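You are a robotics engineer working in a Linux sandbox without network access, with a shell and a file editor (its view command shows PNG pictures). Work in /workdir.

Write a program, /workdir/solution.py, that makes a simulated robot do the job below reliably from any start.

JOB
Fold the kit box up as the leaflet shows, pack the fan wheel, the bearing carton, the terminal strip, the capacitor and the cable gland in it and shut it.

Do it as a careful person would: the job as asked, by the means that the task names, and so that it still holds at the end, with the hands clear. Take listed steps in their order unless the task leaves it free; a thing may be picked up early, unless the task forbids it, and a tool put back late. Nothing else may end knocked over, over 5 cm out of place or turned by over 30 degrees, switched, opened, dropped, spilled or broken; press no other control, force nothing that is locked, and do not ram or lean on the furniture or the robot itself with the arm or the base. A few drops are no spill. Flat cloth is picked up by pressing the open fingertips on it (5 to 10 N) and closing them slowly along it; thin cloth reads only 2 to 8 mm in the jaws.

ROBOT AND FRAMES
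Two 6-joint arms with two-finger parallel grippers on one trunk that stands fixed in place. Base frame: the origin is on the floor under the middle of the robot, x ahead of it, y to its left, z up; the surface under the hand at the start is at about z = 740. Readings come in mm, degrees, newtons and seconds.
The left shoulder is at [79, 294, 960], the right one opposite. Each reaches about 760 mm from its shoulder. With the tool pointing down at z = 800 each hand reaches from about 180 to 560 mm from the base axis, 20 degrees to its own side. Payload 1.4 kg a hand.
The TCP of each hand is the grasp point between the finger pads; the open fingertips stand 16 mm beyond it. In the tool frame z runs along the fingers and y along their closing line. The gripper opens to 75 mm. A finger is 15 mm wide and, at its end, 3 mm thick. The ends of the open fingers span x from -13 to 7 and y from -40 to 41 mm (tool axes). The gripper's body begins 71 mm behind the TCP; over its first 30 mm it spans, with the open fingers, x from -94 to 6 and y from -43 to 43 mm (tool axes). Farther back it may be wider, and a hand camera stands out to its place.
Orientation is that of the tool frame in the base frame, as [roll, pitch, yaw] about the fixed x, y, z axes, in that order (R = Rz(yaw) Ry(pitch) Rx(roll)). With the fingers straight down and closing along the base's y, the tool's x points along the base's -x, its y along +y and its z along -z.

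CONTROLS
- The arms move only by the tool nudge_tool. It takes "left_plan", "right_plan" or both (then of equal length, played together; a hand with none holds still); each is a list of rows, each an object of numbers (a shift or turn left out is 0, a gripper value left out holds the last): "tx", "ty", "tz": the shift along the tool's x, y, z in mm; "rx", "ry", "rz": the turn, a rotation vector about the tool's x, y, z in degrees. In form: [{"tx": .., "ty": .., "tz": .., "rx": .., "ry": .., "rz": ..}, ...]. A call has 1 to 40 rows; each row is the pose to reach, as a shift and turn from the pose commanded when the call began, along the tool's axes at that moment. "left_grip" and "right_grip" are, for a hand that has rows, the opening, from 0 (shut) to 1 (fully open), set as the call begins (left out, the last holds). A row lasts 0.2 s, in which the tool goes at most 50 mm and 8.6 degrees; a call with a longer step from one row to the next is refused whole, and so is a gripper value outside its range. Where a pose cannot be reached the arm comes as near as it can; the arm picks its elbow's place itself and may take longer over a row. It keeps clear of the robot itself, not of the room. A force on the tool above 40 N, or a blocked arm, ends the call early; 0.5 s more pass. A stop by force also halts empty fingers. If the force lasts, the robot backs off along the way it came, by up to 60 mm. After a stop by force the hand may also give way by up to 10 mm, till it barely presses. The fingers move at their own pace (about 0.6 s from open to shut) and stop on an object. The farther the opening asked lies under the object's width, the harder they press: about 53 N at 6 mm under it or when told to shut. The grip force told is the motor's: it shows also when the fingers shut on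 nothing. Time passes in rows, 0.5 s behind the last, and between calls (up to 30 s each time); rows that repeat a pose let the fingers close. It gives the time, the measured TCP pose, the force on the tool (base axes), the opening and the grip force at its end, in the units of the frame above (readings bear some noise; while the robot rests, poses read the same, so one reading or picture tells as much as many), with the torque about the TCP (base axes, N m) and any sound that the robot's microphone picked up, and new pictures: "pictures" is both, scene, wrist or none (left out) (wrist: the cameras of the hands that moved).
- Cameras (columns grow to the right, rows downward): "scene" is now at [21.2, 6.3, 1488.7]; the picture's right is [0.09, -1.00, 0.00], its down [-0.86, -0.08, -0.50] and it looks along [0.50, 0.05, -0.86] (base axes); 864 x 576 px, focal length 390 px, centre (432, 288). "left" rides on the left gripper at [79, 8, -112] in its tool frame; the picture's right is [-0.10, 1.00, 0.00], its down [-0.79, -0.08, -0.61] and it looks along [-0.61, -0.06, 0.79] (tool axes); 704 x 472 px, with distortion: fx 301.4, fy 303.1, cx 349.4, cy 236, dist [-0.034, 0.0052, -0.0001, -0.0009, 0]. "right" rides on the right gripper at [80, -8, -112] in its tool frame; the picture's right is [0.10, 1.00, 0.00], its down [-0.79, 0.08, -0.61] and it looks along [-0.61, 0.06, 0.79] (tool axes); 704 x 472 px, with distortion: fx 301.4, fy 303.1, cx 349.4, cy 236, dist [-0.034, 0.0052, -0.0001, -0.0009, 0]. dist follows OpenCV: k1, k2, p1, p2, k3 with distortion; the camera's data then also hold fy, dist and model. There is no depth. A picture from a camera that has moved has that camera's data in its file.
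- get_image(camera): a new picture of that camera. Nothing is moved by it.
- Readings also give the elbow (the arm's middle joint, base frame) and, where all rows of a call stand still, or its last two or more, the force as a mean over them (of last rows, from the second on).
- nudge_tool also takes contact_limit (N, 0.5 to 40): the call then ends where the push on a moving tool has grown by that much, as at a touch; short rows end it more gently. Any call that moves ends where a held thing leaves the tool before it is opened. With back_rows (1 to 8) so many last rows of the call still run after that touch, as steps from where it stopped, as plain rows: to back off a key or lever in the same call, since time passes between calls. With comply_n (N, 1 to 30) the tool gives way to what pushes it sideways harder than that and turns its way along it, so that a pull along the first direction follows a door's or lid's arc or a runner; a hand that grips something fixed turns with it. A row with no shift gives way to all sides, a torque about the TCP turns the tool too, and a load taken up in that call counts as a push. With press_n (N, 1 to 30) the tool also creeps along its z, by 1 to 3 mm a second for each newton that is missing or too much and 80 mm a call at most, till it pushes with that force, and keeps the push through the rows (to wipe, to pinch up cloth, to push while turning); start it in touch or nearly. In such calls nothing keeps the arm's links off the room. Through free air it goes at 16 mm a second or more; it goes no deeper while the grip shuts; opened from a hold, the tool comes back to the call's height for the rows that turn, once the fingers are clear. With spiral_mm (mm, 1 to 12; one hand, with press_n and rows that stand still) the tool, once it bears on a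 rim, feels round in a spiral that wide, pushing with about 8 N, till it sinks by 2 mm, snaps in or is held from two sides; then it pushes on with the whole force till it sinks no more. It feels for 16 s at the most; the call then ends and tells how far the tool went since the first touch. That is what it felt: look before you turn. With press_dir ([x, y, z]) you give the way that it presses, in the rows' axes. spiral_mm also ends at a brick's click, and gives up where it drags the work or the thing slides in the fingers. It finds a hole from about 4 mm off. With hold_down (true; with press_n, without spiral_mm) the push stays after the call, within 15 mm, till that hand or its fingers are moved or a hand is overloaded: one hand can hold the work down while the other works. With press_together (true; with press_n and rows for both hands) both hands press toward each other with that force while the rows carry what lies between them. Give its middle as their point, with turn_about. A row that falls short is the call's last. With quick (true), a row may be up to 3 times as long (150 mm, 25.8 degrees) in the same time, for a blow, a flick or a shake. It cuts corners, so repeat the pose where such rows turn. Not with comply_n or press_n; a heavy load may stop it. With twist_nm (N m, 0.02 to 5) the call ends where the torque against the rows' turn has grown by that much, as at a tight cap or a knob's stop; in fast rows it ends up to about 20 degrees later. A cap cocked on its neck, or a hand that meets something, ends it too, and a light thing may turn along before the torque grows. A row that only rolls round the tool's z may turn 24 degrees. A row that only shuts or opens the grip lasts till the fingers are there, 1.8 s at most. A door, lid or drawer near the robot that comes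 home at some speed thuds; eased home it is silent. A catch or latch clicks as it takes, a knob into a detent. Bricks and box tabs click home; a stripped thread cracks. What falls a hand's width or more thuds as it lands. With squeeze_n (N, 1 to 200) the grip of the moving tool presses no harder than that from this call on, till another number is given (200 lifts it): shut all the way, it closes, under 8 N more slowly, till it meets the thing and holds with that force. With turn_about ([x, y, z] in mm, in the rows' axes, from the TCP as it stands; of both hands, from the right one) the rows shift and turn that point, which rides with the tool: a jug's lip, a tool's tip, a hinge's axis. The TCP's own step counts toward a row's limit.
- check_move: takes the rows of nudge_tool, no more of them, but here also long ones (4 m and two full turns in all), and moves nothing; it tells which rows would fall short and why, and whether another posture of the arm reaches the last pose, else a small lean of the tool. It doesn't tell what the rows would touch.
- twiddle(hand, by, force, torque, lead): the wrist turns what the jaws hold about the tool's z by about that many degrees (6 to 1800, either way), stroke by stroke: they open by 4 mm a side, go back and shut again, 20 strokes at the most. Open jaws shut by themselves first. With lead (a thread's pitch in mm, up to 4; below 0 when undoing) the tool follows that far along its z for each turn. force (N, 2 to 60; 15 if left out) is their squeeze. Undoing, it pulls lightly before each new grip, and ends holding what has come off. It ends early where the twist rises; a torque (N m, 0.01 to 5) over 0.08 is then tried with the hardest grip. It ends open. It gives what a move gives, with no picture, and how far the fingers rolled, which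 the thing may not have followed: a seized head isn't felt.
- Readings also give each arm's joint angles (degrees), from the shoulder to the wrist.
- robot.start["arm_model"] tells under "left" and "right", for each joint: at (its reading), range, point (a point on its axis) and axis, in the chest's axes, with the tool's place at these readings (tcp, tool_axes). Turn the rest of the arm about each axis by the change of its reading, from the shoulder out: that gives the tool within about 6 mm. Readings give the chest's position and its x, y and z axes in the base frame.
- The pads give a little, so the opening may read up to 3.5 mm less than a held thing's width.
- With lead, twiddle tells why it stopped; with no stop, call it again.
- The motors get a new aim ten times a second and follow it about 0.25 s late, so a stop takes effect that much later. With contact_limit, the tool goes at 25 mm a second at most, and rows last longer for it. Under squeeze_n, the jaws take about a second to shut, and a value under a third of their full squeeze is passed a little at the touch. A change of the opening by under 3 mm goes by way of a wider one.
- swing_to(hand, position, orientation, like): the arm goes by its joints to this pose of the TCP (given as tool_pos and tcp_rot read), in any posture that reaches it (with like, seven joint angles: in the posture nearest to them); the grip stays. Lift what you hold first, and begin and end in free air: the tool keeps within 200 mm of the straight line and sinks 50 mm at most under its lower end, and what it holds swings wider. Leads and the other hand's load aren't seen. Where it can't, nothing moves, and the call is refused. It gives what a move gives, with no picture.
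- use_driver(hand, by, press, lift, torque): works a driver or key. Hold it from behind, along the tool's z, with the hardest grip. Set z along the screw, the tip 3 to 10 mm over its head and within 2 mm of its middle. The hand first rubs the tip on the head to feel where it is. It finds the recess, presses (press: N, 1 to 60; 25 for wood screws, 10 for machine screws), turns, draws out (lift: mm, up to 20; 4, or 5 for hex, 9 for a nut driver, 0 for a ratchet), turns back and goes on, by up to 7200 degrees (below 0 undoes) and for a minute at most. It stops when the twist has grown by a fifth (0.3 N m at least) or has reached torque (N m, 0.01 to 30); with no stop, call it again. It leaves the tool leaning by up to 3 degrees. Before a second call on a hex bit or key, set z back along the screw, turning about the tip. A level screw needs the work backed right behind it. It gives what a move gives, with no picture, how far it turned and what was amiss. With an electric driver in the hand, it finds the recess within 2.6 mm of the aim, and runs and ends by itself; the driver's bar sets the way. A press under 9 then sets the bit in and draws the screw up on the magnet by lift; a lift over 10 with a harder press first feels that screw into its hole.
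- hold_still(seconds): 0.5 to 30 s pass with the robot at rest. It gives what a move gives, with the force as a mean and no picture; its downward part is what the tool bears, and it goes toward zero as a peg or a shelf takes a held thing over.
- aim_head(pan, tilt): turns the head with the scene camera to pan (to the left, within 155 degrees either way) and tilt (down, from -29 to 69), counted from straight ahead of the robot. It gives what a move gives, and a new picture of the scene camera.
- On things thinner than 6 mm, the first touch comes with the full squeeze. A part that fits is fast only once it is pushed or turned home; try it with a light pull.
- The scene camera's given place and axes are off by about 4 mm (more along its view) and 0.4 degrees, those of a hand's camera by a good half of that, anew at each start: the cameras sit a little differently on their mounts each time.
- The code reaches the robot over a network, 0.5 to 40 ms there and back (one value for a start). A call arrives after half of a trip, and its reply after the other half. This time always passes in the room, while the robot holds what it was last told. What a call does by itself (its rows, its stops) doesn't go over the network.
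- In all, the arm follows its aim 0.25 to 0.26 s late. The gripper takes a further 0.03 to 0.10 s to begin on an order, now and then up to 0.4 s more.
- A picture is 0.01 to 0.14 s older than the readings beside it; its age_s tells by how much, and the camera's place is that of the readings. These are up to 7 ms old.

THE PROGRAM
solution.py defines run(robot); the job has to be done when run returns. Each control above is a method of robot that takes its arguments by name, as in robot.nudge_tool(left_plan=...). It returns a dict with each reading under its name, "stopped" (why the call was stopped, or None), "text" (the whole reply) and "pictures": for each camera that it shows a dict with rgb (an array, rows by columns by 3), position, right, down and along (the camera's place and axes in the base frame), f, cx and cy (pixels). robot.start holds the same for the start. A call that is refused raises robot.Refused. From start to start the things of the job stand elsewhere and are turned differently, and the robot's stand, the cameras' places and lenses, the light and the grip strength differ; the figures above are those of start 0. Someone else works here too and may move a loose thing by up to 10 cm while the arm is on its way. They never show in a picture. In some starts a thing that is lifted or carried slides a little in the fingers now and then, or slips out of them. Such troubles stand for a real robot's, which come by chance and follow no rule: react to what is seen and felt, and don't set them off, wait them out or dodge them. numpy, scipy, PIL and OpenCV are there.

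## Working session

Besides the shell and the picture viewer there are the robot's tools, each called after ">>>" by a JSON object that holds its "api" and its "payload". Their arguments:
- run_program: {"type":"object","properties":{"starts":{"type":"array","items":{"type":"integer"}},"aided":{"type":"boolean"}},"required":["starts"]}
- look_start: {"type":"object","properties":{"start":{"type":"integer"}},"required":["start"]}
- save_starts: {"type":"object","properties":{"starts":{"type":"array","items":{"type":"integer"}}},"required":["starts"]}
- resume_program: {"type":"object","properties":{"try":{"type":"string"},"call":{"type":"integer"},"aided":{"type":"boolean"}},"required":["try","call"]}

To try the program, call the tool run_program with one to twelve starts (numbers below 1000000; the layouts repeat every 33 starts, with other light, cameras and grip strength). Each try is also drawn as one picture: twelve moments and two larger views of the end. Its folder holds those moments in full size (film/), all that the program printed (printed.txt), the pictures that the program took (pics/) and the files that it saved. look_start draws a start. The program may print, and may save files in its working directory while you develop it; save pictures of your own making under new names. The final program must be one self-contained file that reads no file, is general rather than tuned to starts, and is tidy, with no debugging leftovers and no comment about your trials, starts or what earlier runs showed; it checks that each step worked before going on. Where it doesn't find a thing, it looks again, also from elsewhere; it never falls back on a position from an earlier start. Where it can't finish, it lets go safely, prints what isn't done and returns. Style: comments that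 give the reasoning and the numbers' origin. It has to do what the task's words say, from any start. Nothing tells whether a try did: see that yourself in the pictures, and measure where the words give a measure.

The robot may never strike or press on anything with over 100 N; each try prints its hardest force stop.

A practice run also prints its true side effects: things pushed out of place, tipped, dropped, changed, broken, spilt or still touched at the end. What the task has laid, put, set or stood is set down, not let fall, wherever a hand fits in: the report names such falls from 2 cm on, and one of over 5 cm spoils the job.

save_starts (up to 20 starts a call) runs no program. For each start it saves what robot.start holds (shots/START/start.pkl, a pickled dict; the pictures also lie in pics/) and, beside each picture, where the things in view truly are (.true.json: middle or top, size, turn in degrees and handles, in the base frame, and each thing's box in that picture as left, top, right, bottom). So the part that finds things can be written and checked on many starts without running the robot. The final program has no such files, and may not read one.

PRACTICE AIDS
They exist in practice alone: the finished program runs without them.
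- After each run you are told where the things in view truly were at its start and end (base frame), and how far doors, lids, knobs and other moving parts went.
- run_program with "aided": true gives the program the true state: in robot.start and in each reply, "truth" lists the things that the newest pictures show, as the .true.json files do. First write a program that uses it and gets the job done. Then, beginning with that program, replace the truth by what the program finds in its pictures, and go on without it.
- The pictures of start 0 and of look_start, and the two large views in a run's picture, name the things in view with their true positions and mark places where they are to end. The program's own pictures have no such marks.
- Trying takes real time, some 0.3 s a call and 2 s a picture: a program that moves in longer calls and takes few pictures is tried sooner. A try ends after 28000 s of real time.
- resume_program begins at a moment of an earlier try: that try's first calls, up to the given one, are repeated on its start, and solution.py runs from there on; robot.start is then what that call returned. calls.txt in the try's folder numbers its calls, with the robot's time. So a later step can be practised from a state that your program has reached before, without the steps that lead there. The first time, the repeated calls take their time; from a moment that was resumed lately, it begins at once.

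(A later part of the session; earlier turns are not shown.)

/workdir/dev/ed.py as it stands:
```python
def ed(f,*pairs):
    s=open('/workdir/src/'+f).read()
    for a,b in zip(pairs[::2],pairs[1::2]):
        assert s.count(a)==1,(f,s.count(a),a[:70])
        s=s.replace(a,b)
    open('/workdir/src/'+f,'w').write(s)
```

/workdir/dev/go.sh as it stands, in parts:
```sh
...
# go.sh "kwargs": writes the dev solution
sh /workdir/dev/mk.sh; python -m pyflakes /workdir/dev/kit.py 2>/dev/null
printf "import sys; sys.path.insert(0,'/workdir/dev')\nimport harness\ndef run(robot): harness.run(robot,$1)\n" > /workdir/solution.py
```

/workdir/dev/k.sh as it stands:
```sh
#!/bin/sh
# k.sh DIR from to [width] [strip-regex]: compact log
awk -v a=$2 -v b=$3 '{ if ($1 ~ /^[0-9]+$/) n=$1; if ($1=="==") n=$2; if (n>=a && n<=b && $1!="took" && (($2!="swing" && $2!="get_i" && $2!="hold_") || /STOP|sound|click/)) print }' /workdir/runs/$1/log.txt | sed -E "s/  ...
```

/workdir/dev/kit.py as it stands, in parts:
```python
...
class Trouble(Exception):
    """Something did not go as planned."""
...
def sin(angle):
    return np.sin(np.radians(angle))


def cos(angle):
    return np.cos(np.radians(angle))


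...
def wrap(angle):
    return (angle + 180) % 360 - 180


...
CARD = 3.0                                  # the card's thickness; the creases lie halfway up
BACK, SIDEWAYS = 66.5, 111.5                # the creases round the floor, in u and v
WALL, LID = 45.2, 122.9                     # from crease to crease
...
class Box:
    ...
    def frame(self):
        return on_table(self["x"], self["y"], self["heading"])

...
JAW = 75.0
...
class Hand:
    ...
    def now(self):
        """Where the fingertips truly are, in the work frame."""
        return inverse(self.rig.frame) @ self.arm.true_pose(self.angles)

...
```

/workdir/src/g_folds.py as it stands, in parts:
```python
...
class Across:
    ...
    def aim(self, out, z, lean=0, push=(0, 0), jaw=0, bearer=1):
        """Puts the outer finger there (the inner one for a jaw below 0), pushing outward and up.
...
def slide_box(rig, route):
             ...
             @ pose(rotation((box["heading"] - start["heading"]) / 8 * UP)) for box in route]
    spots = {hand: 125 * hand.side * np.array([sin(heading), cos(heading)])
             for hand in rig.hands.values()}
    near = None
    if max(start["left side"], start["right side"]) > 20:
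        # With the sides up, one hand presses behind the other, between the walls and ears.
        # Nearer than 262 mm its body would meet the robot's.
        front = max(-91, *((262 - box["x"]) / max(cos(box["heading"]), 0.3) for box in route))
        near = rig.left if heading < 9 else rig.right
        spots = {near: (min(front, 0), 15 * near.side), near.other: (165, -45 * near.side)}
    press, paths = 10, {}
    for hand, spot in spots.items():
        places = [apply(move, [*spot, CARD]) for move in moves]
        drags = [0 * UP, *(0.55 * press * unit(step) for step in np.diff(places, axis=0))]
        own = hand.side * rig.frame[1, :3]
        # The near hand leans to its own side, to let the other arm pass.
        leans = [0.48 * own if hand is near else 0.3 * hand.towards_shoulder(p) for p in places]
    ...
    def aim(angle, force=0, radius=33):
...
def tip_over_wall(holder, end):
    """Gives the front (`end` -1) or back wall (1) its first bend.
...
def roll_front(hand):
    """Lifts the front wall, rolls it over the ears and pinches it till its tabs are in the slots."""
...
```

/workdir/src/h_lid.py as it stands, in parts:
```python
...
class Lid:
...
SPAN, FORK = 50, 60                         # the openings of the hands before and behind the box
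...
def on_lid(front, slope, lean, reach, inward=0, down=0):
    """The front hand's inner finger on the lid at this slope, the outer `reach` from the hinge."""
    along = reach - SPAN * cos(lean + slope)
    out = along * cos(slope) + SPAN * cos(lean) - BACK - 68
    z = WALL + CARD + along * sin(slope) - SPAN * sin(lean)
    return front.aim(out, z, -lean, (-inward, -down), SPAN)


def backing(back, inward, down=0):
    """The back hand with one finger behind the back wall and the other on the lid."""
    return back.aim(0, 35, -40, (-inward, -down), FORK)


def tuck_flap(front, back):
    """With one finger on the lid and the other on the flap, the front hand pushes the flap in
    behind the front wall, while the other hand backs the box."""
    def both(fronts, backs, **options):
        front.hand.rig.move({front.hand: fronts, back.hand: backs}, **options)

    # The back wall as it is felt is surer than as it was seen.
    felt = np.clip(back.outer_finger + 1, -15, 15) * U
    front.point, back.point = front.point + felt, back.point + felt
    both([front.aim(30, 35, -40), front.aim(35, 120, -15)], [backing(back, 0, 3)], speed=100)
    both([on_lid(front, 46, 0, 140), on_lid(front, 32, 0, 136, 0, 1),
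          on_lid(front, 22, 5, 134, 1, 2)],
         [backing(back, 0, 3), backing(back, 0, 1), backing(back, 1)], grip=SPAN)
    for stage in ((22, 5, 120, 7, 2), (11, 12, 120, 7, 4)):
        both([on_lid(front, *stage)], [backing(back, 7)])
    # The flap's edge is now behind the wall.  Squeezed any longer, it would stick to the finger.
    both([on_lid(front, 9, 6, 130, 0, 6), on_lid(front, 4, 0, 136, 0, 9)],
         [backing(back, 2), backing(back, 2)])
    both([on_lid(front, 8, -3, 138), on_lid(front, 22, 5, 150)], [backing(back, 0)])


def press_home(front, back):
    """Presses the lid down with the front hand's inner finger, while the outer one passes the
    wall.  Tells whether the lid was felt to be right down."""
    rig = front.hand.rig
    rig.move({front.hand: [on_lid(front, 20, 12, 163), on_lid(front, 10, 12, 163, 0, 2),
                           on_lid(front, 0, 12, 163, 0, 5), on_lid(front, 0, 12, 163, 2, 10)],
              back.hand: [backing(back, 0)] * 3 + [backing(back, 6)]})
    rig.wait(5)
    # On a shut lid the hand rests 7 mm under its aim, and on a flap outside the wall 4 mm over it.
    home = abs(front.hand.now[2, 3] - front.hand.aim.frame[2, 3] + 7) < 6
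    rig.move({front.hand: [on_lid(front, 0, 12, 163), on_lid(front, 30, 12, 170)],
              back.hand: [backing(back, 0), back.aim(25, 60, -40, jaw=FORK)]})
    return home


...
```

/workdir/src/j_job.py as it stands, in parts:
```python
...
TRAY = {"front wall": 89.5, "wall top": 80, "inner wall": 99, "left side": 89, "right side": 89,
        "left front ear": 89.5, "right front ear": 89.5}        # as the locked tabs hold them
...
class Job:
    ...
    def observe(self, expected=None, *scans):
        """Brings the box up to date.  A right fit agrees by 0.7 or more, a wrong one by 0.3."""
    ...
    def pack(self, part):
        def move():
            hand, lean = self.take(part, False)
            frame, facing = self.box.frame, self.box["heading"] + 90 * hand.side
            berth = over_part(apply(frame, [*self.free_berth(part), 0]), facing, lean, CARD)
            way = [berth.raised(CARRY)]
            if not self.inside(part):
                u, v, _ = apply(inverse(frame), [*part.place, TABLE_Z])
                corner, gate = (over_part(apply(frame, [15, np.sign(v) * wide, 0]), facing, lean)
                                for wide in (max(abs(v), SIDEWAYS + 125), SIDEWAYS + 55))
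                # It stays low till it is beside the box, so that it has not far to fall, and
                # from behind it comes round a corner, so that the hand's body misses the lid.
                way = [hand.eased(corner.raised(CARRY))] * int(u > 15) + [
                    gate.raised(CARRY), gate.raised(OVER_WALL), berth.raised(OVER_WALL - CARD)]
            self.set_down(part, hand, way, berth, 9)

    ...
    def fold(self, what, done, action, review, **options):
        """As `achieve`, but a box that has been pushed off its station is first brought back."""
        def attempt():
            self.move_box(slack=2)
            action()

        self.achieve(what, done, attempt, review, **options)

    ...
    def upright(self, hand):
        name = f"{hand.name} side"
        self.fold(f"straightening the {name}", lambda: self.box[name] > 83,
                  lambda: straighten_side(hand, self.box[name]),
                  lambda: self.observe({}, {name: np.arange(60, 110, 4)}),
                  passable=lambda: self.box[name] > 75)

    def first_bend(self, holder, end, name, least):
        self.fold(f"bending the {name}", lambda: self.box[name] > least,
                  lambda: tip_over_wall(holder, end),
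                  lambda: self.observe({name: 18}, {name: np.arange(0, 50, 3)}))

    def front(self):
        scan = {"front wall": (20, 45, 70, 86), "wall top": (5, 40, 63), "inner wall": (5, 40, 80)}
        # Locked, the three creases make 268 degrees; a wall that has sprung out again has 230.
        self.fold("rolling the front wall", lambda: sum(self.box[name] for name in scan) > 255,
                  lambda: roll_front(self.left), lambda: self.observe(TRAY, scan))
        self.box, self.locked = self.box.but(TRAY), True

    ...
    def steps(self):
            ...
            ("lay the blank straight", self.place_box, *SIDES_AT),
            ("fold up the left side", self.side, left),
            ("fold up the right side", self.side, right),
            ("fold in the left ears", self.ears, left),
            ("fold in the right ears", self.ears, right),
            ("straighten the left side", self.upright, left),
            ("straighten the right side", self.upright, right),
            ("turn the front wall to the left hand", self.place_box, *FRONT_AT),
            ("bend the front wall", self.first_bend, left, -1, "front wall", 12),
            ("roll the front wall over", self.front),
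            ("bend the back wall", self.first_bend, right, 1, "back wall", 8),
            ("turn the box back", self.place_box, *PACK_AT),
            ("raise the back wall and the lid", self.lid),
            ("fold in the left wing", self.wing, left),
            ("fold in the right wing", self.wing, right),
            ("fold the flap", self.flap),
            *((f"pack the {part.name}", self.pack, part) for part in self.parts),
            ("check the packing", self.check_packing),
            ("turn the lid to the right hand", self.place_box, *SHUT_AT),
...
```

View /workdir/pics/a.png

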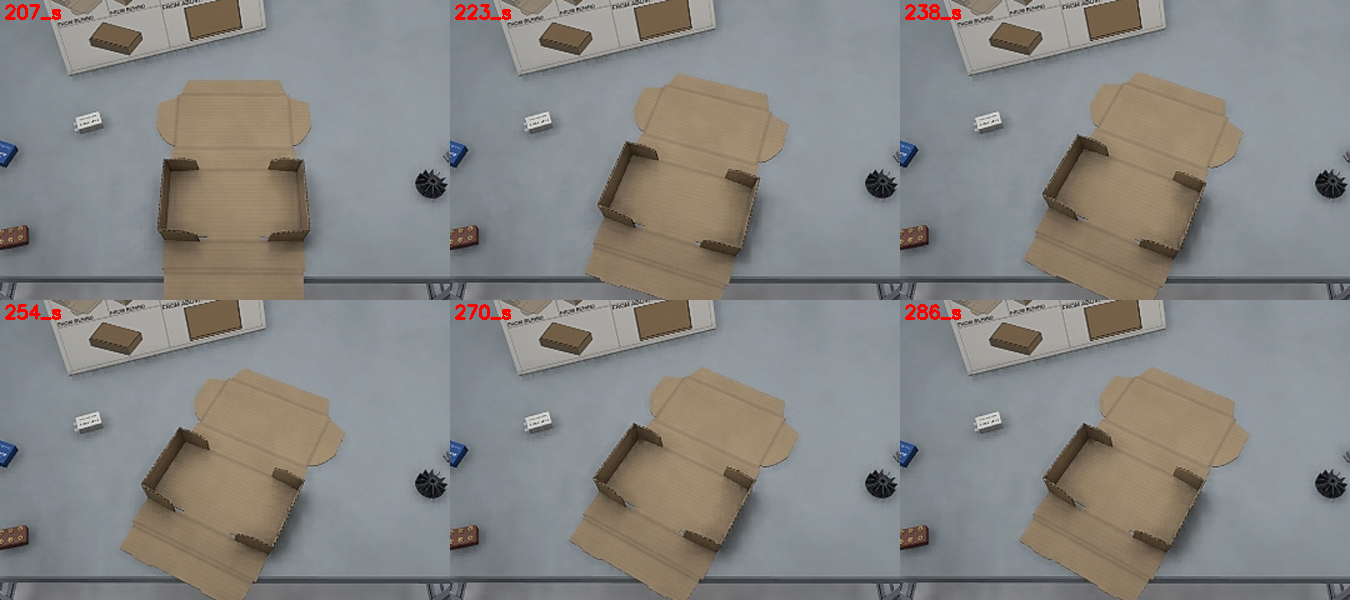

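```bash
cd /workdir && sh dev/k.sh 090_start24 234 300 200 'aim|ls=[0-9]* |rs=[0-9]* |jaw0.[0-9]' | head -50
```

```text
  OBS (381,-6,-88) fw=87 wt=79 iw=100 ag0.93  ERR x-2 y+1 h-1
== 234 bend the back wall
236 tip_over_wall:1371 |l [-25 -112 20] got[-25.5 -114.5 20.3] F[1 0 1] jaw34.8
238 hold_down:1200 |r [85 12 12] got[84.2 13.8 15.1] F[1 -1 -1] 
239 hold_down:1201 |r [85 12 3] got[88.6 10.9 2.8] F[0 1 -25] 
240 tip_over_wall:1373 |l [-25 -112 20] got[-25.3 -112.5 20.8] F[1 0 0] jaw2.2
241 check
242 tip_over_wall:1376 |l [14 -112 78] got[35.7 -107.5 85 ] rot[1 -5 -1] F[0 0 0]  STOP stopped in row 12 (left hand): the held thing left the tool; the commanded pose is now the measured one
244 let_go:1730 |l [36 -108 85] got[35.5 -107.2 85.1] F[0 1 0] jaw13.9
246 let_go:1730 |r [86 9 6] got[82 4.8 10.3] rot[-1 2 0] F[0 0 -2] jaw13.7
247 let_go:1737 |l [37 -108 185] got[34.8 -107.9 122.5] rot[-2 4 0] F[1 1 0] jaw13.9 left hand out of reach, : row 3 (row 3: the arm would meet the other arm; short by 4.0 mm and 0.0 degrees)
248 let_go:1737 |r [114 9 97] got[111.4 7.7 95.2] F[0 0 1] jaw13.8
249 let_go:1742 |l [35 -108 202] got[33.3 -108.2 200.4] F[0 1 0] jaw13.9
  OBS (379,-4,-88) fw=90 wt=80 iw=99 bw=8 ag0.91  ERR x-4 y+3 h-1
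== 252 turn the box back
254 carry_box:1537 |r [-63 0 24] got[-66.4 -0.3 27.4] F[-2 1 0] jaw36.0
255 carry_box:1538 |r [-63 0 24] got[-65.1 0.1 27 ] F[1 0 0] jaw8.7
256 carry_box:1541 |r [-13 -96 25] got[-16.1 -94.2 27 ] F[1 1 -1] jaw8.7
257 carry_box:1543 |r [-13 -96 25] got[-14.1 -97.9 24.3] F[-1 1 0] jaw33.7
258 carry_box:1544 |r [1 -97 83] got[2.6 -97.6 78.6] F[0 1 1] jaw33.7
  OBS (345,10,-1) fw=90 wt=80 iw=99 bw=7 ag0.86  ERR x-5 y+3 h+0
== 260 raise the back wall and the lid
262 hold_down:1200 |l [-20 -45 12] got[-18.5 -46.5 14.8] F[2 0 -1] jaw30.0
263 hold_down:1201 |l [-20 -45 3] got[-26.1 -36.4 -0.3] rot[2 1 0] F[2 -1 -26] jaw29.8
265 pinch:1466 |r [178 -164 35] got[179.1 -162 22.9] rot[0 -8 0] F[1 0 0] jaw39.4
266 pinch:1467 |r [173 -127 15] got[178.1 -132.6 25.9] rot[-1 -4 -1] F[-1 1 -2] jaw39.4
267 pinch:1468 |r [173 -127 15] got[169.7 -131.1 18.3] rot[-1 -2 -1] F[-1 0 0] 
269 let_go:1730 |l [-26 -36 0] got[-22 -43.8 6.1] rot[-2 -1 0] F[0 0 -1] jaw44.2
271 let_go:1730 |r [169 -131 18] got[167.8 -131.8 16.2] F[2 -1 -1] jaw14.0
272 let_go:1737 |l [-26 -17 95] got[-27.7 -15.8 92.4] F[0 0 0] jaw44.2
273 let_go:1737 |r [173 -170 95] got[170 -168 90.6] F[1 0 0] jaw14.0
  OBS (340,10,-1) fw=90 wt=80 iw=99 bw=4 ag0.86  ERR x-4 y+2 h+0
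278 hold_down:1200 |l [-20 -45 12] got[-19.5 -46.5 14.8] F[0 0 0] jaw30.1
279 hold_down:1201 |l [-20 -45 3] got[-25.7 -36.4 0.2] rot[2 1 0] F[2 1 -24] jaw30.1
281 pinch:1466 |r [179 -164 29] got[185.5 -162.3 19.5] F[-2 0 1] jaw39.9
282 pinch:1467 |r [173 -127 9] got[172.1 -127.8 23.3] rot[0 -4 -1] F[-3 1 -2] jaw40.0
283 pinch:1468 |r [173 -127 9] got[159.8 -127.6 9.3] F[-1 0 0] 
285 let_go:1730 |l [-26 -36 0] got[-21.9 -44.7 6.2] rot[-2 0 0] F[0 -1 0] jaw44.1
287 let_go:1730 |r [161 -127 14] got[162.6 -127.8 14.7] F[0 0 0] jaw13.9
288 let_go:1737 |l [-25 -17 96] got[-26.2 -15.6 92.3] F[0 0 0] jaw44.1
289 let_go:1737 |r [167 -167 89] got[164.3 -166.5 81.7] F[1 0 0] jaw13.9
  OBS (334,12,-2) fw=90 wt=80 iw=99 bw=6 ag0.85  ERR x-4 y+2 h+0
294 hold_down:1200 |l [-20 -45 12] got[-19.8 -48.2 15 ] F[-1 1 -1] jaw30.2
295 hold_down:1201 |l [-20 -45 3] got[-25.4 -37.7 0 ] rot[2 1 0] F[2 -1 -25] jaw29.8
297 let_go:1730 |l [-25 -38 0] got[-21.6 -46 6.5] rot[-2 -1 0] F[0 0 -1] jaw43.9
298 let_go:1737 |l [-25 -18 95] got[-26.2 -16.5 91.9] F[1 -1 0] jaw43.9
  OBS (329,11,-1) fw=90 wt=80 iw=99 bw=6 ag0.86  ERR x-4 y+2 h-0
```

```bash
cd /workdir && sh dev/k.sh 090_start25 422 462 220 'wt=[0-9]* |iw=[0-9]* |fw=[0-9]* |aim' | head -40; for s in 8 18 19 10 21 26; do echo $s; sh dev/k.sh 090_start$s 400 999 230 'wt=[0-9]* |iw=[0-9]* |fw=[0-9]* |aim|\|r .* jaw[0-9.]*|x=[0-9]* |h=[-0-9]* ' | grep -E "both:|press_home" | sed -n 3,7p; done
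```

```text
  OBS (373,-19,-89) bw=36 l=28 f=58 lw=94 rw=80 ag0.90  ERR x-5 y-6 h+0 rw-5 lw+8
== 422 shut the lid
424 lower_lid:1560 |l [-69 0 28] got[-69.6 -0.9 28.8] F[0 1 -1] jaw0.1 x=378 y=-13 h=-89 bw=36
426 lower_lid:1563 |r [169 0 64] got[170.3 0.8 64 ] F[1 0 0] jaw59.6 x=378 y=-13 h=-89 l=28 f=61 bw=36 lw=86
427 lower_lid:1564 |l [-69 0 28] got[-64.1 -2.1 30.5] F[7 0 1] jaw0.1 |r [59 0 64] got[59.9 -1 66.2] F[-7 1 -1] jaw59.9 x=377 y=-14 h=-88 bw=91 l=35
428 lower_lid:1567 |l [-69 0 28] got[-66.3 -1.2 30.2] F[2 0 -1] jaw0.1 |r [44 0 53] got[44.1 -0.1 51.9] F[-3 0 -3] jaw60.1 x=377 y=-13 h=-88 bw=91 l=64 f=61
429 both:1591 |l [-102 0 120] got[-103.4 0.8 118.5] F[1 1 0] jaw0.1 |r [46 0 54] got[47.2 0.7 52.1] F[0 0 -3] jaw59.9 x=377 y=-13 h=-88 bw=90 l=62 f=61 lw=86 rw=87
430 both:1591 |l [-40 0 80] got[-38.2 0.3 75.1] F[2 1 -1] jaw49.7 |r [46 0 54] got[46.3 0.4 53.4] F[0 -2 1] jaw59.9 x=377 y=-13 h=-88 f=66 bw=90 l=70 fw=90
431 both:1591 |l [-27 0 74] got[-19.6 0.7 77.9] rot[0 -2 0] F[7 3 -3] jaw50.2 |r [46 0 54] got[43.5 -0.3 53.8] F[-7 0 0] jaw60.5 x=378 y=-11 h=-89 f=108 bw=88 l=68 fw=90
432 both:1591 |l [-29 0 57] got[-21.9 1.2 55.5] F[5 -2 -2] jaw50.2 |r [46 0 54] got[43.5 -0.3 53.8] F[-8 1 0] jaw60.5 x=378 y=-11 h=-89 f=112 l=81 bw=88 fw=90
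433 both:1591 |l [-43 0 54] got[-29.7 2.5 55.3] rot[0 -5 0] F[3 3 -8] jaw51.9 |r [46 0 54] got[43.7 -0.2 54.8] F[-2 0 0] jaw59.6 x=378 y=-11 h=-89 f=103 l=80 bw=90 fw=90
434 both:1591 |l [-55 0 86] got[-50.4 0.3 85.4] F[-1 -1 0] jaw49.9 |r [46 0 54] got[46 0.4 54.1] F[-1 1 0] jaw59.5 x=377 y=-4 h=-90 f=64 bw=86 l=69 fw=90
435 press_home:1612 |l [-71 0 43] got[-69.6 -0.4 47 ] F[4 0 -11] jaw49.8 |r [46 0 54] got[34.6 -0.7 60.2] rot[0 3 1] F[-3 1 1] jaw60.0 x=377 h=-90 f=26 bw=90 l=87
437 press_home:1618 |l [-72 0 109] got[-70.5 -1.2 106.4] F[0 1 0] jaw49.6 |r [71 0 79] got[70.9 -1.4 75.4] F[1 -1 0] jaw59.8 x=377 h=-90 f=45 bw=83 l=65 fw=90
  OBS (371,-8,-90) bw=54 l=44 f=60 lw=91 rw=82 ag0.88  ERR x-6 y-6 h+0 l-6 f+14 rw-4
443 lower_lid:1560 |l [-69 0 28] got[-69.4 0.1 29.9] F[0 1 0] jaw0.0 x=377 h=-90 bw=51
445 lower_lid:1563 |r [169 0 64] got[171.5 1 63.3] F[0 0 0] jaw59.8 x=377 h=-90 l=51 bw=51
446 lower_lid:1564 |l [-69 0 28] got[-63.3 -0.6 32.4] F[6 0 0] jaw0.0 |r [59 0 64] got[60.7 -0.8 67.1] F[-7 1 1] jaw59.9 x=378 y=-4 h=-89 bw=91 l=51 f=46
447 lower_lid:1567 |l [-69 0 28] got[-65.4 -0.1 31.8] F[2 1 0] jaw0.0 |r [44 0 53] got[44.8 -0.4 48.6] F[-2 -1 0] jaw60.0 x=378 y=-3 h=-89 bw=91 f=46 l=68
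448 both:1591 |l [-101 0 120] got[-102.8 -1.4 117.3] F[1 0 0] jaw0.0 |r [47 0 54] got[49.3 -0.6 49.1] F[0 -1 -1] jaw60.0 x=377 h=-90 bw=86 l=70 f=46 rw=87 lw=87
449 both:1591 |l [-39 0 80] got[-36.6 0.2 74.6] F[-1 -2 -1] jaw49.9 |r [47 0 54] got[47.7 -1.6 51.4] F[-1 -1 1] jaw60.0 x=377 h=-90 f=56 bw=85 l=77 fw=90
450 both:1591 |l [-26 0 74] got[-22.8 1.1 77.2] rot[0 -2 0] F[7 0 -2] jaw50.0 |r [47 0 54] got[45.1 -0.8 52.8] F[-6 0 2] jaw60.4 x=378 h=-90 bw=86 f=72 l=80 fw=90
451 both:1591 |l [-28 0 57] got[-32.3 -0.3 64.9] F[7 0 -6] jaw49.9 |r [47 0 54] got[45.3 -0.8 52.6] F[-5 0 2] jaw60.3 x=378 h=-90 f=72 bw=86 l=79 fw=90
452 both:1591 |l [-42 0 54] got[-40.1 2.1 52.3] F[3 1 -7] jaw49.3 |r [47 0 54] got[45.4 0.7 53.8] F[0 0 0] jaw59.9 x=378 h=-90 f=34 bw=88 l=87
453 both:1591 |l [-54 0 86] got[-50.8 -0 83.2] F[-1 -1 0] jaw50.0 |r [47 0 54] got[47.4 0.3 53.3] F[0 -1 0] jaw59.9 x=378 h=-90 f=45 bw=85 l=73 fw=90
454 press_home:1612 |l [-70 0 43] got[-68.2 -0.7 45.4] F[5 1 -11] jaw49.3 |r [47 0 54] got[43.3 -0.5 56.3] F[-3 0 2] jaw60.2 x=378 h=-90 f=14 bw=87 l=90
456 press_home:1618 |l [-71 0 109] got[-69.7 -1.7 105.8] F[1 1 -1] jaw49.6 |r [72 0 79] got[72.1 -0.1 76.3] F[1 -1 1] jaw59.8 x=378 h=-90 f=32 l=66 bw=83 rw=87
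  OBS (371,-5,-90) bw=57 l=45 f=44 lw=90 rw=82 ag0.86  ERR x-7 y-7 h-0 l-9 f+11 rw-4
462 lower_lid:1560 |l [-69 0 28] got[-70 1.3 29.6] F[0 1 0] jaw0.0 x=378 h=-90 bw=52 l=54
8
455 both:1591 |l [-26 0 74] got[-19.1 1.1 77.9] rot[0 -2 0] F[7 2 -2] jaw50.5  y=-22 f=108 l=70 bw=87 fw=90
456 both:1591 |l [-29 0 57] got[-21.6 1.3 55.5] F[5 -1 -3] jaw50.5  y=-21 f=112 l=82 bw=87 fw=90
457 both:1591 |l [-42 0 54] got[-29.4 -0.2 56.3] rot[-1 -4 0] F[1 1 -6] jaw51.9  y=-21 f=104 l=79 bw=90 fw=90
458 both:1591 |l [-54 0 86] got[-50.4 0.8 84.9] F[-2 -1 0] jaw49.9  y=-10 f=65 bw=85 l=70 fw=90
459 press_home:1612 |l [-70 0 43] got[-69.6 -1.5 46.5] F[3 1 -11] jaw49.7  y=-8 f=31 bw=90 l=86
18
443 both:1591 |l [-28 0 74] got[-18.9 -1.3 77.6] rot[0 -2 0] F[4 -2 -3] jaw50.9  y=-18 f=112 l=68 bw=89 fw=90
444 both:1591 |l [-30 0 57] got[-22.6 -1 56.3] F[5 -1 -3] jaw50.9  y=-18 f=113 l=80 bw=89 fw=90
445 both:1591 |l [-44 0 54] got[-29 0.8 59 ] rot[-1 -5 0] F[1 0 -8] jaw52.1  y=-17 f=108 l=76 bw=90 fw=90
446 both:1591 |l [-55 0 86] got[-50.3 1.2 84.8] F[-1 0 0] jaw50.3  y=-11 f=65 bw=89 l=66 fw=90
447 press_home:1612 |l [-71 0 43] got[-69.2 -0.8 47.8] F[3 1 -11] jaw50.4  f=35 bw=89 l=86
19
416 both:1591 |l [-26 0 74] got[-18.9 -1.2 78.1] rot[0 -2 0] F[6 2 -2] jaw50.4  y=-21 f=111 l=67 bw=89 rw=87 lw=87
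417 both:1591 |l [-29 0 57] got[-22.3 -1 56.1] F[5 -2 -3] jaw50.4  y=-21 f=113 l=80 bw=89 rw=87 lw=87
418 both:1591 |l [-42 0 54] got[-27.6 0.1 58.8] rot[-1 -5 0] F[3 3 -9] jaw51.5  y=-20 f=108 l=77 bw=90 rw=87 lw=87
419 both:1591 |l [-54 0 86] got[-49.8 0.3 85.7] F[-1 0 0] jaw50.0  y=-15 f=64 bw=89 l=66 rw=87 lw=86
420 press_home:1612 |l [-70 0 43] got[-69.3 -1.4 47 ] F[4 1 -10] jaw49.4  y=-4 f=33 bw=90 l=86 rw=88 lw=87
10
436 both:1591 |l [-26 0 74] got[-20.2 0.9 78.8] rot[0 -2 0] F[7 2 -2] jaw50.4  y=-13 f=104 bw=88 l=70 rw=87
437 both:1591 |l [-28 0 57] got[-24 1.2 53.6] F[7 0 -2] jaw50.4  y=-13 f=105 l=83 bw=88 rw=88
438 both:1591 |l [-42 0 54] got[-33.2 2.8 47.5] rot[0 -3 0] F[1 0 -4] jaw50.3  y=-12 f=89 l=90 bw=88 rw=88
439 both:1591 |l [-54 0 86] got[-54.5 -0.5 83.4] F[0 0 1] jaw50.4  y=-9 bw=87 l=91 f=88 rw=88
440 press_home:1612 |l [-70 0 43] got[-71.1 -2.7 35.5] F[2 0 -6] jaw50.0  y=-9 f=84 bw=88 l=96 rw=88
21
421 both:1591 |l [-27 0 74] got[-19.4 -0.3 77.5] rot[0 -2 0] F[7 1 -2] jaw50.2  y=-23 f=109 l=68 bw=89 rw=88 lw=87
422 both:1591 |l [-29 0 57] got[-22 0 56.6] F[5 -2 -4] jaw50.2  y=-22 f=112 l=80 bw=89 rw=88 lw=87
423 both:1591 |l [-43 0 54] got[-28.8 1.2 57.7] rot[0 -5 -1] F[2 2 -8] jaw51.2  y=-22 f=105 l=78 bw=90 rw=88 lw=87
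424 both:1591 |l [-54 0 86] got[-50.7 0.8 85.2] F[-2 -1 0] jaw49.7  y=-11 f=64 bw=87 l=69 rw=88 lw=86
425 press_home:1612 |l [-70 0 43] got[-70.9 -0.4 48.3] F[4 2 -12] jaw49.4  y=-4 f=33 bw=90 l=86 rw=88
26
452 both:1591 |l [-27 0 74] got[-18.6 0.8 79 ] rot[0 -2 0] F[4 0 -3] jaw50.5  y=-15 f=112 l=69 bw=87 fw=90
453 both:1591 |l [-29 0 57] got[-21.9 0.7 57.4] F[5 -2 -3] jaw50.5  y=-15 f=113 l=81 bw=87 fw=90
454 both:1591 |l [-43 0 54] got[-29.2 0.2 59.1] rot[-1 -5 -1] F[0 1 -9] jaw51.5  y=-14 f=108 l=76 bw=90 fw=90
455 both:1591 |l [-55 0 86] got[-49.3 0.8 84.7] F[-1 0 -1] jaw49.8  y=-9 f=64 bw=89 l=66 fw=90
456 press_home:1612 |l [-71 0 43] got[-71.2 -1.2 46.9] F[3 0 -10] jaw49.7  f=33 bw=90 l=86
```

```bash
cd /workdir && for s in 8 18 26; do echo $s; sh dev/k.sh 090_start$s 400 999 230 'wt=[0-9]* |iw=[0-9]* |fw=[0-9]* |aim|\|r .* jaw[0-9.]*|x=[0-9]* |h=[-0-9]* |y=[-0-9]* ' | grep -E "both:|press_home" | sed -n 10,15p; done; sh dev/k.sh 090_start22 432 470 200 'aim' | head -30; grep -E "^==|OBS" runs/090_start22/log.txt | sed -n 10,40p | cut -c1-110
```

```text
8
473 both:1591 |l [-40 0 80] got[-38.5 -0.2 75.4] F[1 0 -1] jaw49.8  f=59 bw=85 l=76 fw=90
474 both:1591 |l [-27 0 74] got[-18.1 2.3 76.1] rot[0 -2 0] F[4 -2 -2] jaw50.3  f=109 bw=85 l=74 rw=87
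475 both:1591 |l [-29 0 57] got[-22.2 2.4 55.1] F[5 -1 -2] jaw50.2  f=110 l=83 bw=86 fw=90
476 both:1591 |l [-43 0 54] got[-31.9 0.5 52.5] rot[0 -3 0] F[1 0 -4] jaw51.5  f=96 l=83 bw=90 fw=90
477 both:1591 |l [-55 0 86] got[-54.5 -0.1 83.7] F[-1 -1 0] jaw49.7  bw=86 l=85 f=91 fw=90
478 press_home:1612 |l [-71 0 43] got[-73.1 -3.3 36.2] F[4 0 -7] jaw49.7  f=85 bw=87 l=95
18
461 both:1591 |l [-41 0 80] got[-37.2 0.2 75.9] F[-1 -1 -2] jaw49.7  f=62 bw=85 l=76 fw=90
462 both:1591 |l [-28 0 74] got[-17.6 1.4 77.4] rot[0 -3 0] F[6 1 -2] jaw50.3  f=110 l=73 bw=84 fw=90
463 both:1591 |l [-30 0 57] got[-21.3 1.7 55.7] F[5 -1 -2] jaw49.9  f=112 l=83 bw=86 fw=90
464 both:1591 |l [-44 0 54] got[-28.6 2.5 55.4] rot[0 -5 0] F[1 1 -9] jaw51.5  f=104 l=83 bw=88 fw=90
465 both:1591 |l [-55 0 86] got[-54.5 -1.1 83 ] F[1 1 0] jaw49.6  f=92 bw=86 l=80 fw=90
466 press_home:1612 |l [-71 0 43] got[-72.7 -0.7 37.3] F[4 0 -6] jaw49.6  f=85 bw=87 l=95
26
470 both:1591 |l [-40 0 80] got[-37.5 -0.2 74.9] F[0 -1 0] jaw49.5  f=60 bw=86 l=76 fw=90
471 both:1591 |l [-27 0 74] got[-18.9 1.6 76.9] rot[0 -2 0] F[6 2 -2] jaw50.0  f=106 bw=85 l=74 fw=90
472 both:1591 |l [-29 0 57] got[-22.8 1.7 54.5] F[5 -1 -2] jaw50.0  f=108 l=84 bw=86 fw=90
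473 both:1591 |l [-43 0 54] got[-34.4 1.4 48.5] rot[0 -2 0] F[-2 0 -4] jaw49.7  f=92 l=88 bw=90 fw=90
474 both:1591 |l [-55 0 86] got[-55.2 -1.2 82.9] F[-1 -1 0] jaw49.4  bw=87 l=89 f=90 fw=90
475 press_home:1612 |l [-71 0 43] got[-73.3 -4.6 35.4] F[3 1 -6] jaw49.3  f=84 bw=88 l=95
  OBS (294,8,6) fw=90 wt=80 iw=99 bw=25 l=42 f=60 lw=87 rw=87 ag0.89  ERR x-13 y+4 h+0
== 432 pack the fan wheel
434 check
435 take:1877 |r [420 -456 790] got[419.8 -457.6 793.7] F[-1 0 0] jaw74.9
436 take:1879 |r [420 -456 745] got[421.5 -457.2 747.7] F[-1 1 0] jaw74.9
437 take:1880 |r [420 -456 745] got[419.4 -456.4 743.8] F[0 0 0] jaw0.0
439 let_go:1730 |r [419 -456 744] got[419.2 -456.7 743.5] F[0 1 0] jaw14.0
440 let_go:1737 |r [419 -456 844] got[418.7 -457.2 839.6] F[0 -1 0] jaw14.0
  OBS (294,8,6) fw=90 wt=80 iw=99 bw=25 l=41 f=60 lw=87 rw=87 ag0.89  ERR x-13 y+4 h+0
444 check
445 take:1877 |r [411 -533 790] got[410 -535.7 792.3] F[2 -1 0] jaw74.8
446 take:1879 |r [411 -533 745] got[412.6 -535.4 746.9] F[0 0 -1] jaw74.8
447 take:1880 |r [411 -533 745] got[409.8 -535.3 743.5] F[1 -1 0] jaw48.6
449 let_go:1730 |r [410 -535 743] got[410.1 -535.2 743.7] F[0 0 1] jaw62.6
450 let_go:1737 |r [410 -535 843] got[411.1 -534.5 837.5] F[2 -2 0] jaw62.6
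  OBS (294,8,6) fw=90 wt=80 iw=99 bw=26 l=41 f=60 lw=87 rw=87 ag0.89  ERR x-13 y+4 h+0
454 check
455 take:1877 |r [411 -533 790] got[412.3 -533.2 792.6] F[2 -2 0] jaw74.8
456 take:1879 |r [411 -533 745] got[412.9 -533.5 748.3] F[-1 1 0] jaw74.8
457 take:1880 |r [411 -533 745] got[411.4 -533 746.5] F[0 0 -1] jaw48.8
459 let_go:1730 |r [411 -533 747] got[411.6 -533 746.7] F[0 0 -1] jaw62.4
460 let_go:1737 |r [411 -533 847] got[410.6 -532.9 842.7] F[0 0 1] jaw62.4
  OBS (294,8,6) fw=90 wt=80 iw=99 bw=25 l=41 f=60 lw=87 rw=87 ag0.89  ERR x-13 y+4 h+0
464 check
465 take:1877 |r [412 -531 790] got[412.6 -530.9 792.9] F[2 0 0] jaw74.7
466 take:1879 |r [412 -531 745] got[413 -531.4 748 ] F[0 0 -1] jaw74.7
467 take:1880 |r [412 -531 745] got[411.6 -530.6 745 ] F[0 0 0] jaw48.4
469 let_go:1730 |r [412 -531 745] got[411.9 -530.1 745.2] F[0 0 0] jaw62.4
470 let_go:1737 |r [412 -530 845] got[409.3 -527.7 841.2] F[1 -1 1] jaw62.4
  OBS (303,-57,-0)  ag0.97  ERR x-11 y+4 h+1
== 79 fold up the left side
  OBS (304,-57,-0) ls=88 lfe=-13 lbe=-14 ag0.90  ERR x-11 y+4 h+1
== 103 fold up the right side
  OBS (305,-58,-0) ls=88 lfe=-13 lbe=-13 rs=87 rfe=-9 rbe=-11 ag0.89  ERR x-11 y+3 h+1
== 127 fold in the left ears
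  OBS (330,-95,-19) ls=88 lfe=-12 lbe=-15 rs=86 rfe=-9 rbe=-11 ag0.92  ERR x-10 y+3 h+1
  OBS (331,-94,-19) ls=83 lfe=81 lbe=93 rs=86 rfe=-9 rbe=-11 ag0.95  ERR x-11 y+3 h-0
== 156 fold in the right ears
  OBS (319,-102,-10) ls=82 lfe=80 lbe=94 rs=86 rfe=-9 rbe=-11 ag0.96  ERR x-11 y+3 h-0
  OBS (324,-112,1) ls=83 lfe=80 lbe=94 rs=86 rfe=-9 rbe=-12 ag0.96  ERR x-11 y+3 h+0
  OBS (331,-117,15) ls=81 lfe=80 lbe=93 rs=86 rfe=-9 rbe=-12 ag0.93  ERR x-11 y+4 h+0
  OBS (340,-131,20) ls=82 lfe=81 lbe=92 rs=86 rfe=-9 rbe=-12 ag0.94  ERR x-10 y+4 h+0
  OBS (340,-131,20) ls=82 lfe=80 lbe=92 rs=83 rbe=92 ag0.96  ERR x-11 y+3 h+0
  OBS (341,-131,20) ls=82 lfe=81 lbe=92 rs=83 rfe=83 rbe=92 ag0.96  ERR x-10 y+3 h+0
== 239 straighten the left side
  OBS (349,-146,21) ls=81 lfe=80 lbe=94 rs=83 rfe=83 rbe=92 ag0.98  ERR x-10 y+4 h+1 lfe-4
  OBS (353,-158,22) ls=81 lfe=80 lbe=95 rs=84 rfe=83 rbe=92 ag0.98  ERR x-11 y+3 h+1 lfe-4
  OBS (360,-171,22) ls=79 lfe=79 lbe=95 rs=84 rfe=83 rbe=92 ag0.96  ERR x-10 y+3 h+0 lfe-4
== 260 straighten the right side
== 260 turn the front wall to the left hand
  OBS (314,-69,-49) ls=72 lfe=82 lbe=92 rs=82 rfe=81 rbe=91 ag0.92  ERR x-11 y+3 h-0
  OBS (361,-16,-82) ls=73 lfe=83 lbe=94 rs=78 rfe=82 rbe=92 ag0.91  ERR x-11 y+3 h-0
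  OBS (372,-14,-88) ls=73 lfe=84 lbe=93 rs=77 rfe=84 rbe=92 ag0.91  ERR x-12 y+4 h+0
== 290 bend the front wall
  OBS (374,-13,-88) fw=19 ls=74 lfe=83 lbe=94 rs=82 rfe=84 rbe=92 ag0.90  ERR x-11 y+3 h-0
== 308 roll the front wall over
  OBS (374,-13,-88) fw=86 wt=79 iw=100 ls=92 lfe=85 lbe=93 rs=84 rfe=83 rbe=92 ag0.95  ERR x-11 y+2 h-0
== 329 bend the back wall
  OBS (372,-14,-89) fw=90 wt=80 iw=99 bw=19 ls=89 lfe=90 lbe=91 rs=89 rfe=90 rbe=89 ag0.94  ERR x-14 y+5 h+0
== 347 turn the box back
```

```bash
cd /workdir && sh dev/k.sh 090_start22 156 200 250 'aim|jaw[0-9.]*' | grep -E "slide_box:123[4-9]|OBS|==" | head -16; sh dev/k.sh 090_start22 239 290 250 'aim|jaw[0-9.]*' | grep -E "slide_box:123[4-9]|straighten|OBS|==" | head -30; for d in runs/08[6-7]_* runs/090_*; do awk -v d=${d#runs/} '/^== /{on=/straighten/; w=$5} /OBS/{match($0,/ls=[0-9]+/);l=substr($0,RSTART+3,2); match($0,/rs=[0-9]+/);r=substr($0,RSTART+3,2); if(on) s=s" "w":"pl"/"pr">"l"/"r" "pp">"$2; pl=l;pr=r;pp=$2} END{if(s)print d,s}' $d/log.txt; done | cut -c1-220
```

```text
  OBS (331,-94,-19) ls=83-9-11 ag0.95  ERR x-11 y+3 h-0
== 156 fold in the right ears
162 slide_box:1234 |l [-17 -54 3] got[-57.3 -10.9 4.4] F[2 -4 -9]  |r [167 52 3] got[150.6 -21.9 1.7] rot[-2 -1 -1] F[1 4 -7]  left hand out of reach, : row 10 (row 10: the arm would meet the other arm; short by 13.0 mm and 2.0 degrees)
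  OBS (319,-102,-10) ls=82-9-11 ag0.96  ERR x-11 y+3 h-0
177 slide_box:1234 |l [-16 -40 3] got[-36.5 -12.6 5.1] rot[0 -2 0] F[1 -3 -7]  |r [185 32 3] got[171.3 -12.1 2.1] F[4 6 -10]  left hand out of reach, : row 11 (row 11: the arm would meet the other arm; short by 12.0 mm and 2.0 degrees)
  OBS (324,-112,1) ls=83-9-12 ag0.96  ERR x-11 y+3 h+0
194 slide_box:1234 |l [147 84 3] got[143.3 88.5 0.2] rot[2 0 0] F[-2 5 -10]  |r [-26 -57 3] got[-30.2 -52.4 3.2] F[4 -7 -11] 
  OBS (331,-117,15) ls=81-9-12 ag0.93  ERR x-11 y+4 h+0
  OBS (341,-131,20) ls=82 rs=83 ag0.96  ERR x-10 y+3 h+0
== 239 straighten the left side
241 straighten_side:1303 |l [0 140 32] got[-0.3 138.8 36.9] F[0 0 0] 
242 straighten_side:1304 |l [0 111 32] got[2.1 101.4 36.7] rot[-2 0 0] F[0 -2 0] 
244 straighten_side:1306 |l [0 141 90] got[-1.8 141.7 88.2] F[0 0 0] 
  OBS (349,-146,21) ls=81 rs=83 ag0.98  ERR x-10 y+4 h+1 lfe-4
248 straighten_side:1303 |l [0 141 32] got[0.2 141.1 33.9] F[0 -1 0] 
249 straighten_side:1304 |l [0 112 32] got[1.9 104.9 35.2] rot[-2 -1 0] F[0 -1 0] 
251 straighten_side:1306 |l [0 142 90] got[-0.9 145.6 85.8] F[0 -1 0] 
  OBS (353,-158,22) ls=81 rs=84 ag0.98  ERR x-11 y+3 h+1 lfe-4
255 straighten_side:1303 |l [0 141 32] got[-1.7 138.7 35.1] F[0 1 0] 
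256 straighten_side:1304 |l [0 111 32] got[1.9 102.3 37.2] rot[-2 0 0] F[1 -1 0] 
258 straighten_side:1306 |l [0 141 90] got[-2.6 143 87.3] F[0 0 -1] 
  OBS (360,-171,22) ls=79 rs=84 ag0.96  ERR x-10 y+3 h+0 lfe-4
== 260 straighten the right side
== 260 turn the front wall to the left hand
266 slide_box:1234 |l [88 156 3] got[94 159.6 3 ] rot[1 -2 1] F[4 3 -9]  |r [-26 -32 3] got[-30.1 -22.6 -0.8] rot[2 1 1] F[-4 2 -8] 
  OBS (314,-69,-49) ls=72 rs=82 ag0.92  ERR x-11 y+3 h-0
276 slide_box:1234 |l [-45 149 3] got[-54 150.8 3.2] rot[0 2 1] F[3 5 -8]  |r [81 -69 3] got[72.7 -63.1 1.6] rot[0 2 1] F[-3 -1 -8] 
  OBS (361,-16,-82) ls=73 rs=78 ag0.91  ERR x-11 y+3 h-0
286 slide_box:1234 |l [-87 43 3] got[-92.5 36 3.4] rot[-1 2 1] F[1 6 -11]  |r [157 -56 3] got[154.5 -62.4 0.3] rot[-2 1 1] F[-2 -3 -11] 
  OBS (372,-14,-88) ls=73 rs=77 ag0.91  ERR x-12 y+4 h+0
== 290 bend the front wall
086_start11  left:83/84>86/84 (381,-13,-1)>(383,-24,-0)
086_start15  left:79/83>85/83 (381,-18,-10)>(380,-30,-9) right:85/83>85/87 (380,-30,-9)>(381,-21,-10)
086_start5  right:84/81>84/84 (381,-7,-5)>(384,5,-6)
086_start6  right:83/82>83/84 (375,-2,-1)>(378,12,-2)
087_start18  right:84/82>84/84 (375,-15,-2)>(376,-5,-3)
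087_start20  right:84/83>84/85 (374,-2,-0)>(376,9,-1)
087_start3  right:85/83>85/86 (383,-5,-0)>(385,5,-1)
087_start6  left:83/81>85/81 (375,-1,-2)>(376,-13,-2) right:85/81>85/83 (376,-13,-2)>(378,0,-2)
087_start8  left:83/84>86/84 (373,-4,2)>(375,-17,2)
090_start0  left:81/84>84/84 (377,3,-1)>(380,-10,-0)
090_start14  right:85/83>84/85 (384,-9,-1)>(386,2,-2)
090_start18  right:84/81>84/84 (373,-12,-4)>(376,-1,-4)
090_start21  right:85/82>85/84 (377,-7,0)>(379,6,-1)
090_start22  left:82/83>81/83 (341,-131,20)>(349,-146,21) left:81/83>81/84 (349,-146,21)>(353,-158,22) left:81/84>79/84 (353,-158,22)>(360,-171,22)
090_start23  right:84/80>84/85 (384,-1,2)>(386,12,1)
090_start25  left:81/84>84/84 (383,-8,-0)>(385,-20,0)
090_start26  left:83/83>85/83 (377,-0,2)>(380,-12,3) right:85/83>85/86 (380,-12,3)>(381,-1,2)
090_start8  left:83/84>85/84 (373,-4,2)>(375,-16,3)
```

```bash
cd /workdir && for d in runs/08[6-7]_* runs/090_*; do awk '/^== /{on=/bend the (back|front)/} on&&/OBS/{match($0,/bw=[0-9]+/); b=substr($0,RSTART,RLENGTH); if(!b){match($0,/fw=[0-9]+/); b=substr($0,RSTART,RLENGTH)} printf "%s ",b} END{printf "| "}' $d/log.txt; done; echo; python - <<'E'
import sys; sys.path.insert(0,'/workdir/dev')
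from ed import ed
ed('g_folds.py','near = rig.left if heading < 9 else rig.right','near = rig.left if wrap(heading) < 9 else rig.right')
ed('j_job.py',
'''        scan = {"front wall": (20, 45, 70, 86), "wall top": (5, 40, 63), "inner wall": (5, 40, 80)}
        # Locked, the three creases make 268 degrees; a wall that has sprung out again has 230.
        self.fold("rolling the front wall", lambda: sum(self.box[name] for name in scan) > 255,
                  lambda: roll_front(self.left), lambda: self.observe(TRAY, scan))
''',
'''        names = "front wall", "wall top", "inner wall"
        sprung = [dict(zip(names, np.c_[list(angles)])) for angles in (
            (20, 0, 0), (45, 5, 5), (45, 40, 40), (70, 40, 40), (70, 63, 80), (86, 63, 80))]
        # Locked, the three creases make 268 degrees; a wall that has sprung out again has 230.
        self.fold("rolling the front wall", lambda: sum(self.box[name] for name in names) > 255,
                  lambda: roll_front(self.left), lambda: self.observe(TRAY, *sprung),
                  passable=lambda: self.rig.clicks >= 2)
''',
'''                  passable=lambda: self.box[name] > 75)

    def first_bend(self, holder, end, name, least):
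        self.fold(f"bending the {name}", lambda: self.box[name] > least,
                  lambda: tip_over_wall(holder, end),
                  lambda: self.observe({name: 18}, {name: np.arange(0, 50, 3)}))
''','''                  tries=1, passable=lambda: self.box[name] > 70)

    def first_bend(self, holder, end, name):
        self.fold(f"bending the {name}", lambda: self.box[name] > 13,
                  lambda: tip_over_wall(holder, end),
                  lambda: self.observe({name: 18}, {name: np.arange(0, 50, 3)}),
                  tries=4, passable=lambda: self.box[name] > 9)
''',
'''"front wall", 12),''','''"front wall"),''','''"back wall", 8),''','''"back wall"),''',
'''for wide in (max(abs(v), SIDEWAYS + 125), SIDEWAYS + 55))''','''for wide in (SIDEWAYS + 125, SIDEWAYS + 55))''')
ed('h_lid.py',
'''    both([on_lid(front, 46, 0, 140), on_lid(front, 32, 0, 136, 0, 1),
          on_lid(front, 22, 5, 134, 1, 2)],''',
'''    both([on_lid(front, 46, 0, 152), on_lid(front, 32, 0, 152, 0, 1),
          on_lid(front, 23, 5, 150, 0, 1.5)],''',
'''(11, 12, 120, 7, 4)):''','''(12, 9, 120, 7, 4)):''',
'''    # The flap's edge is now behind the wall.  Squeezed any longer, it would stick to the finger.
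    both([on_lid(front, 9, 6, 130, 0, 6), on_lid(front, 4, 0, 136, 0, 9)],
         [backing(back, 2), backing(back, 2)])
    both([on_lid(front, 8, -3, 138), on_lid(front, 22, 5, 150)], [backing(back, 0)])
''',
'''    if front.hand.now[2, 3] > front.hand.aim.frame[2, 3] + 4:
        raise Trouble("the flap has landed on the front wall")
    # The flap's edge is now behind the wall.  The finger lets go of it, or its friction would
    # hold the lid up.
    both([amid_lid(front, 11, 7, 6), amid_lid(front, 6, 2, 9), amid_lid(front, 0, -3, 13)],
         [backing(back, 2)], grip=JAW)
    both([amid_lid(front, 4, -3, 0), amid_lid(front, 28, 0, 0)], [backing(back, 0)], push=5)
''',
'''def backing(back, inward, down=0):''',
'''def amid_lid(front, slope, lean, down):
    """The same finger pressing 72 mm from the hinge, with the other wide open beyond the wall."""
    return front.aim(72 * cos(slope) - BACK - 68, WALL + CARD + 72 * sin(slope), -lean,
                     (0, -down), -JAW)


def backing(back, inward, down=0):''',
'''              back.hand: [backing(back, 0)] * 3 + [backing(back, 6)]})''',
'''              back.hand: [backing(back, 0)] * 3 + [backing(back, 6)]}, grip=SPAN)''')
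E
sh dev/go.sh "film=('shut the',)"; python -c "import sys; sys.path.insert(0,'dev'); import kit"
```

```text
fw=20 bw=18 | | fw=19 bw=13 | fw=20 bw=20 | fw=20 bw=19 | | fw=19 bw=14 | | fw=19 bw=20 | fw=20 bw=19 | fw=19 bw=20 | fw=19 bw=20 | fw=19 bw=20 | fw=3 fw=20 bw=19 | fw=20 bw=20 | fw=21 bw=19 | fw=20 bw=20 | fw=21 bw=18 | fw=19 bw=20 | fw=20 bw=18 | | fw=19 bw=19 | fw=20 bw=20 | fw=20 bw=20 | | fw=19 bw=19 | fw=20 | fw=21 bw=19 | fw=19 bw=20 | fw=19 bw=15 | fw=19 bw=19 | fw=20 | fw=20 bw=8 | fw=18 bw=18 | fw=20 bw=20 | fw=20 bw=20 | 
```

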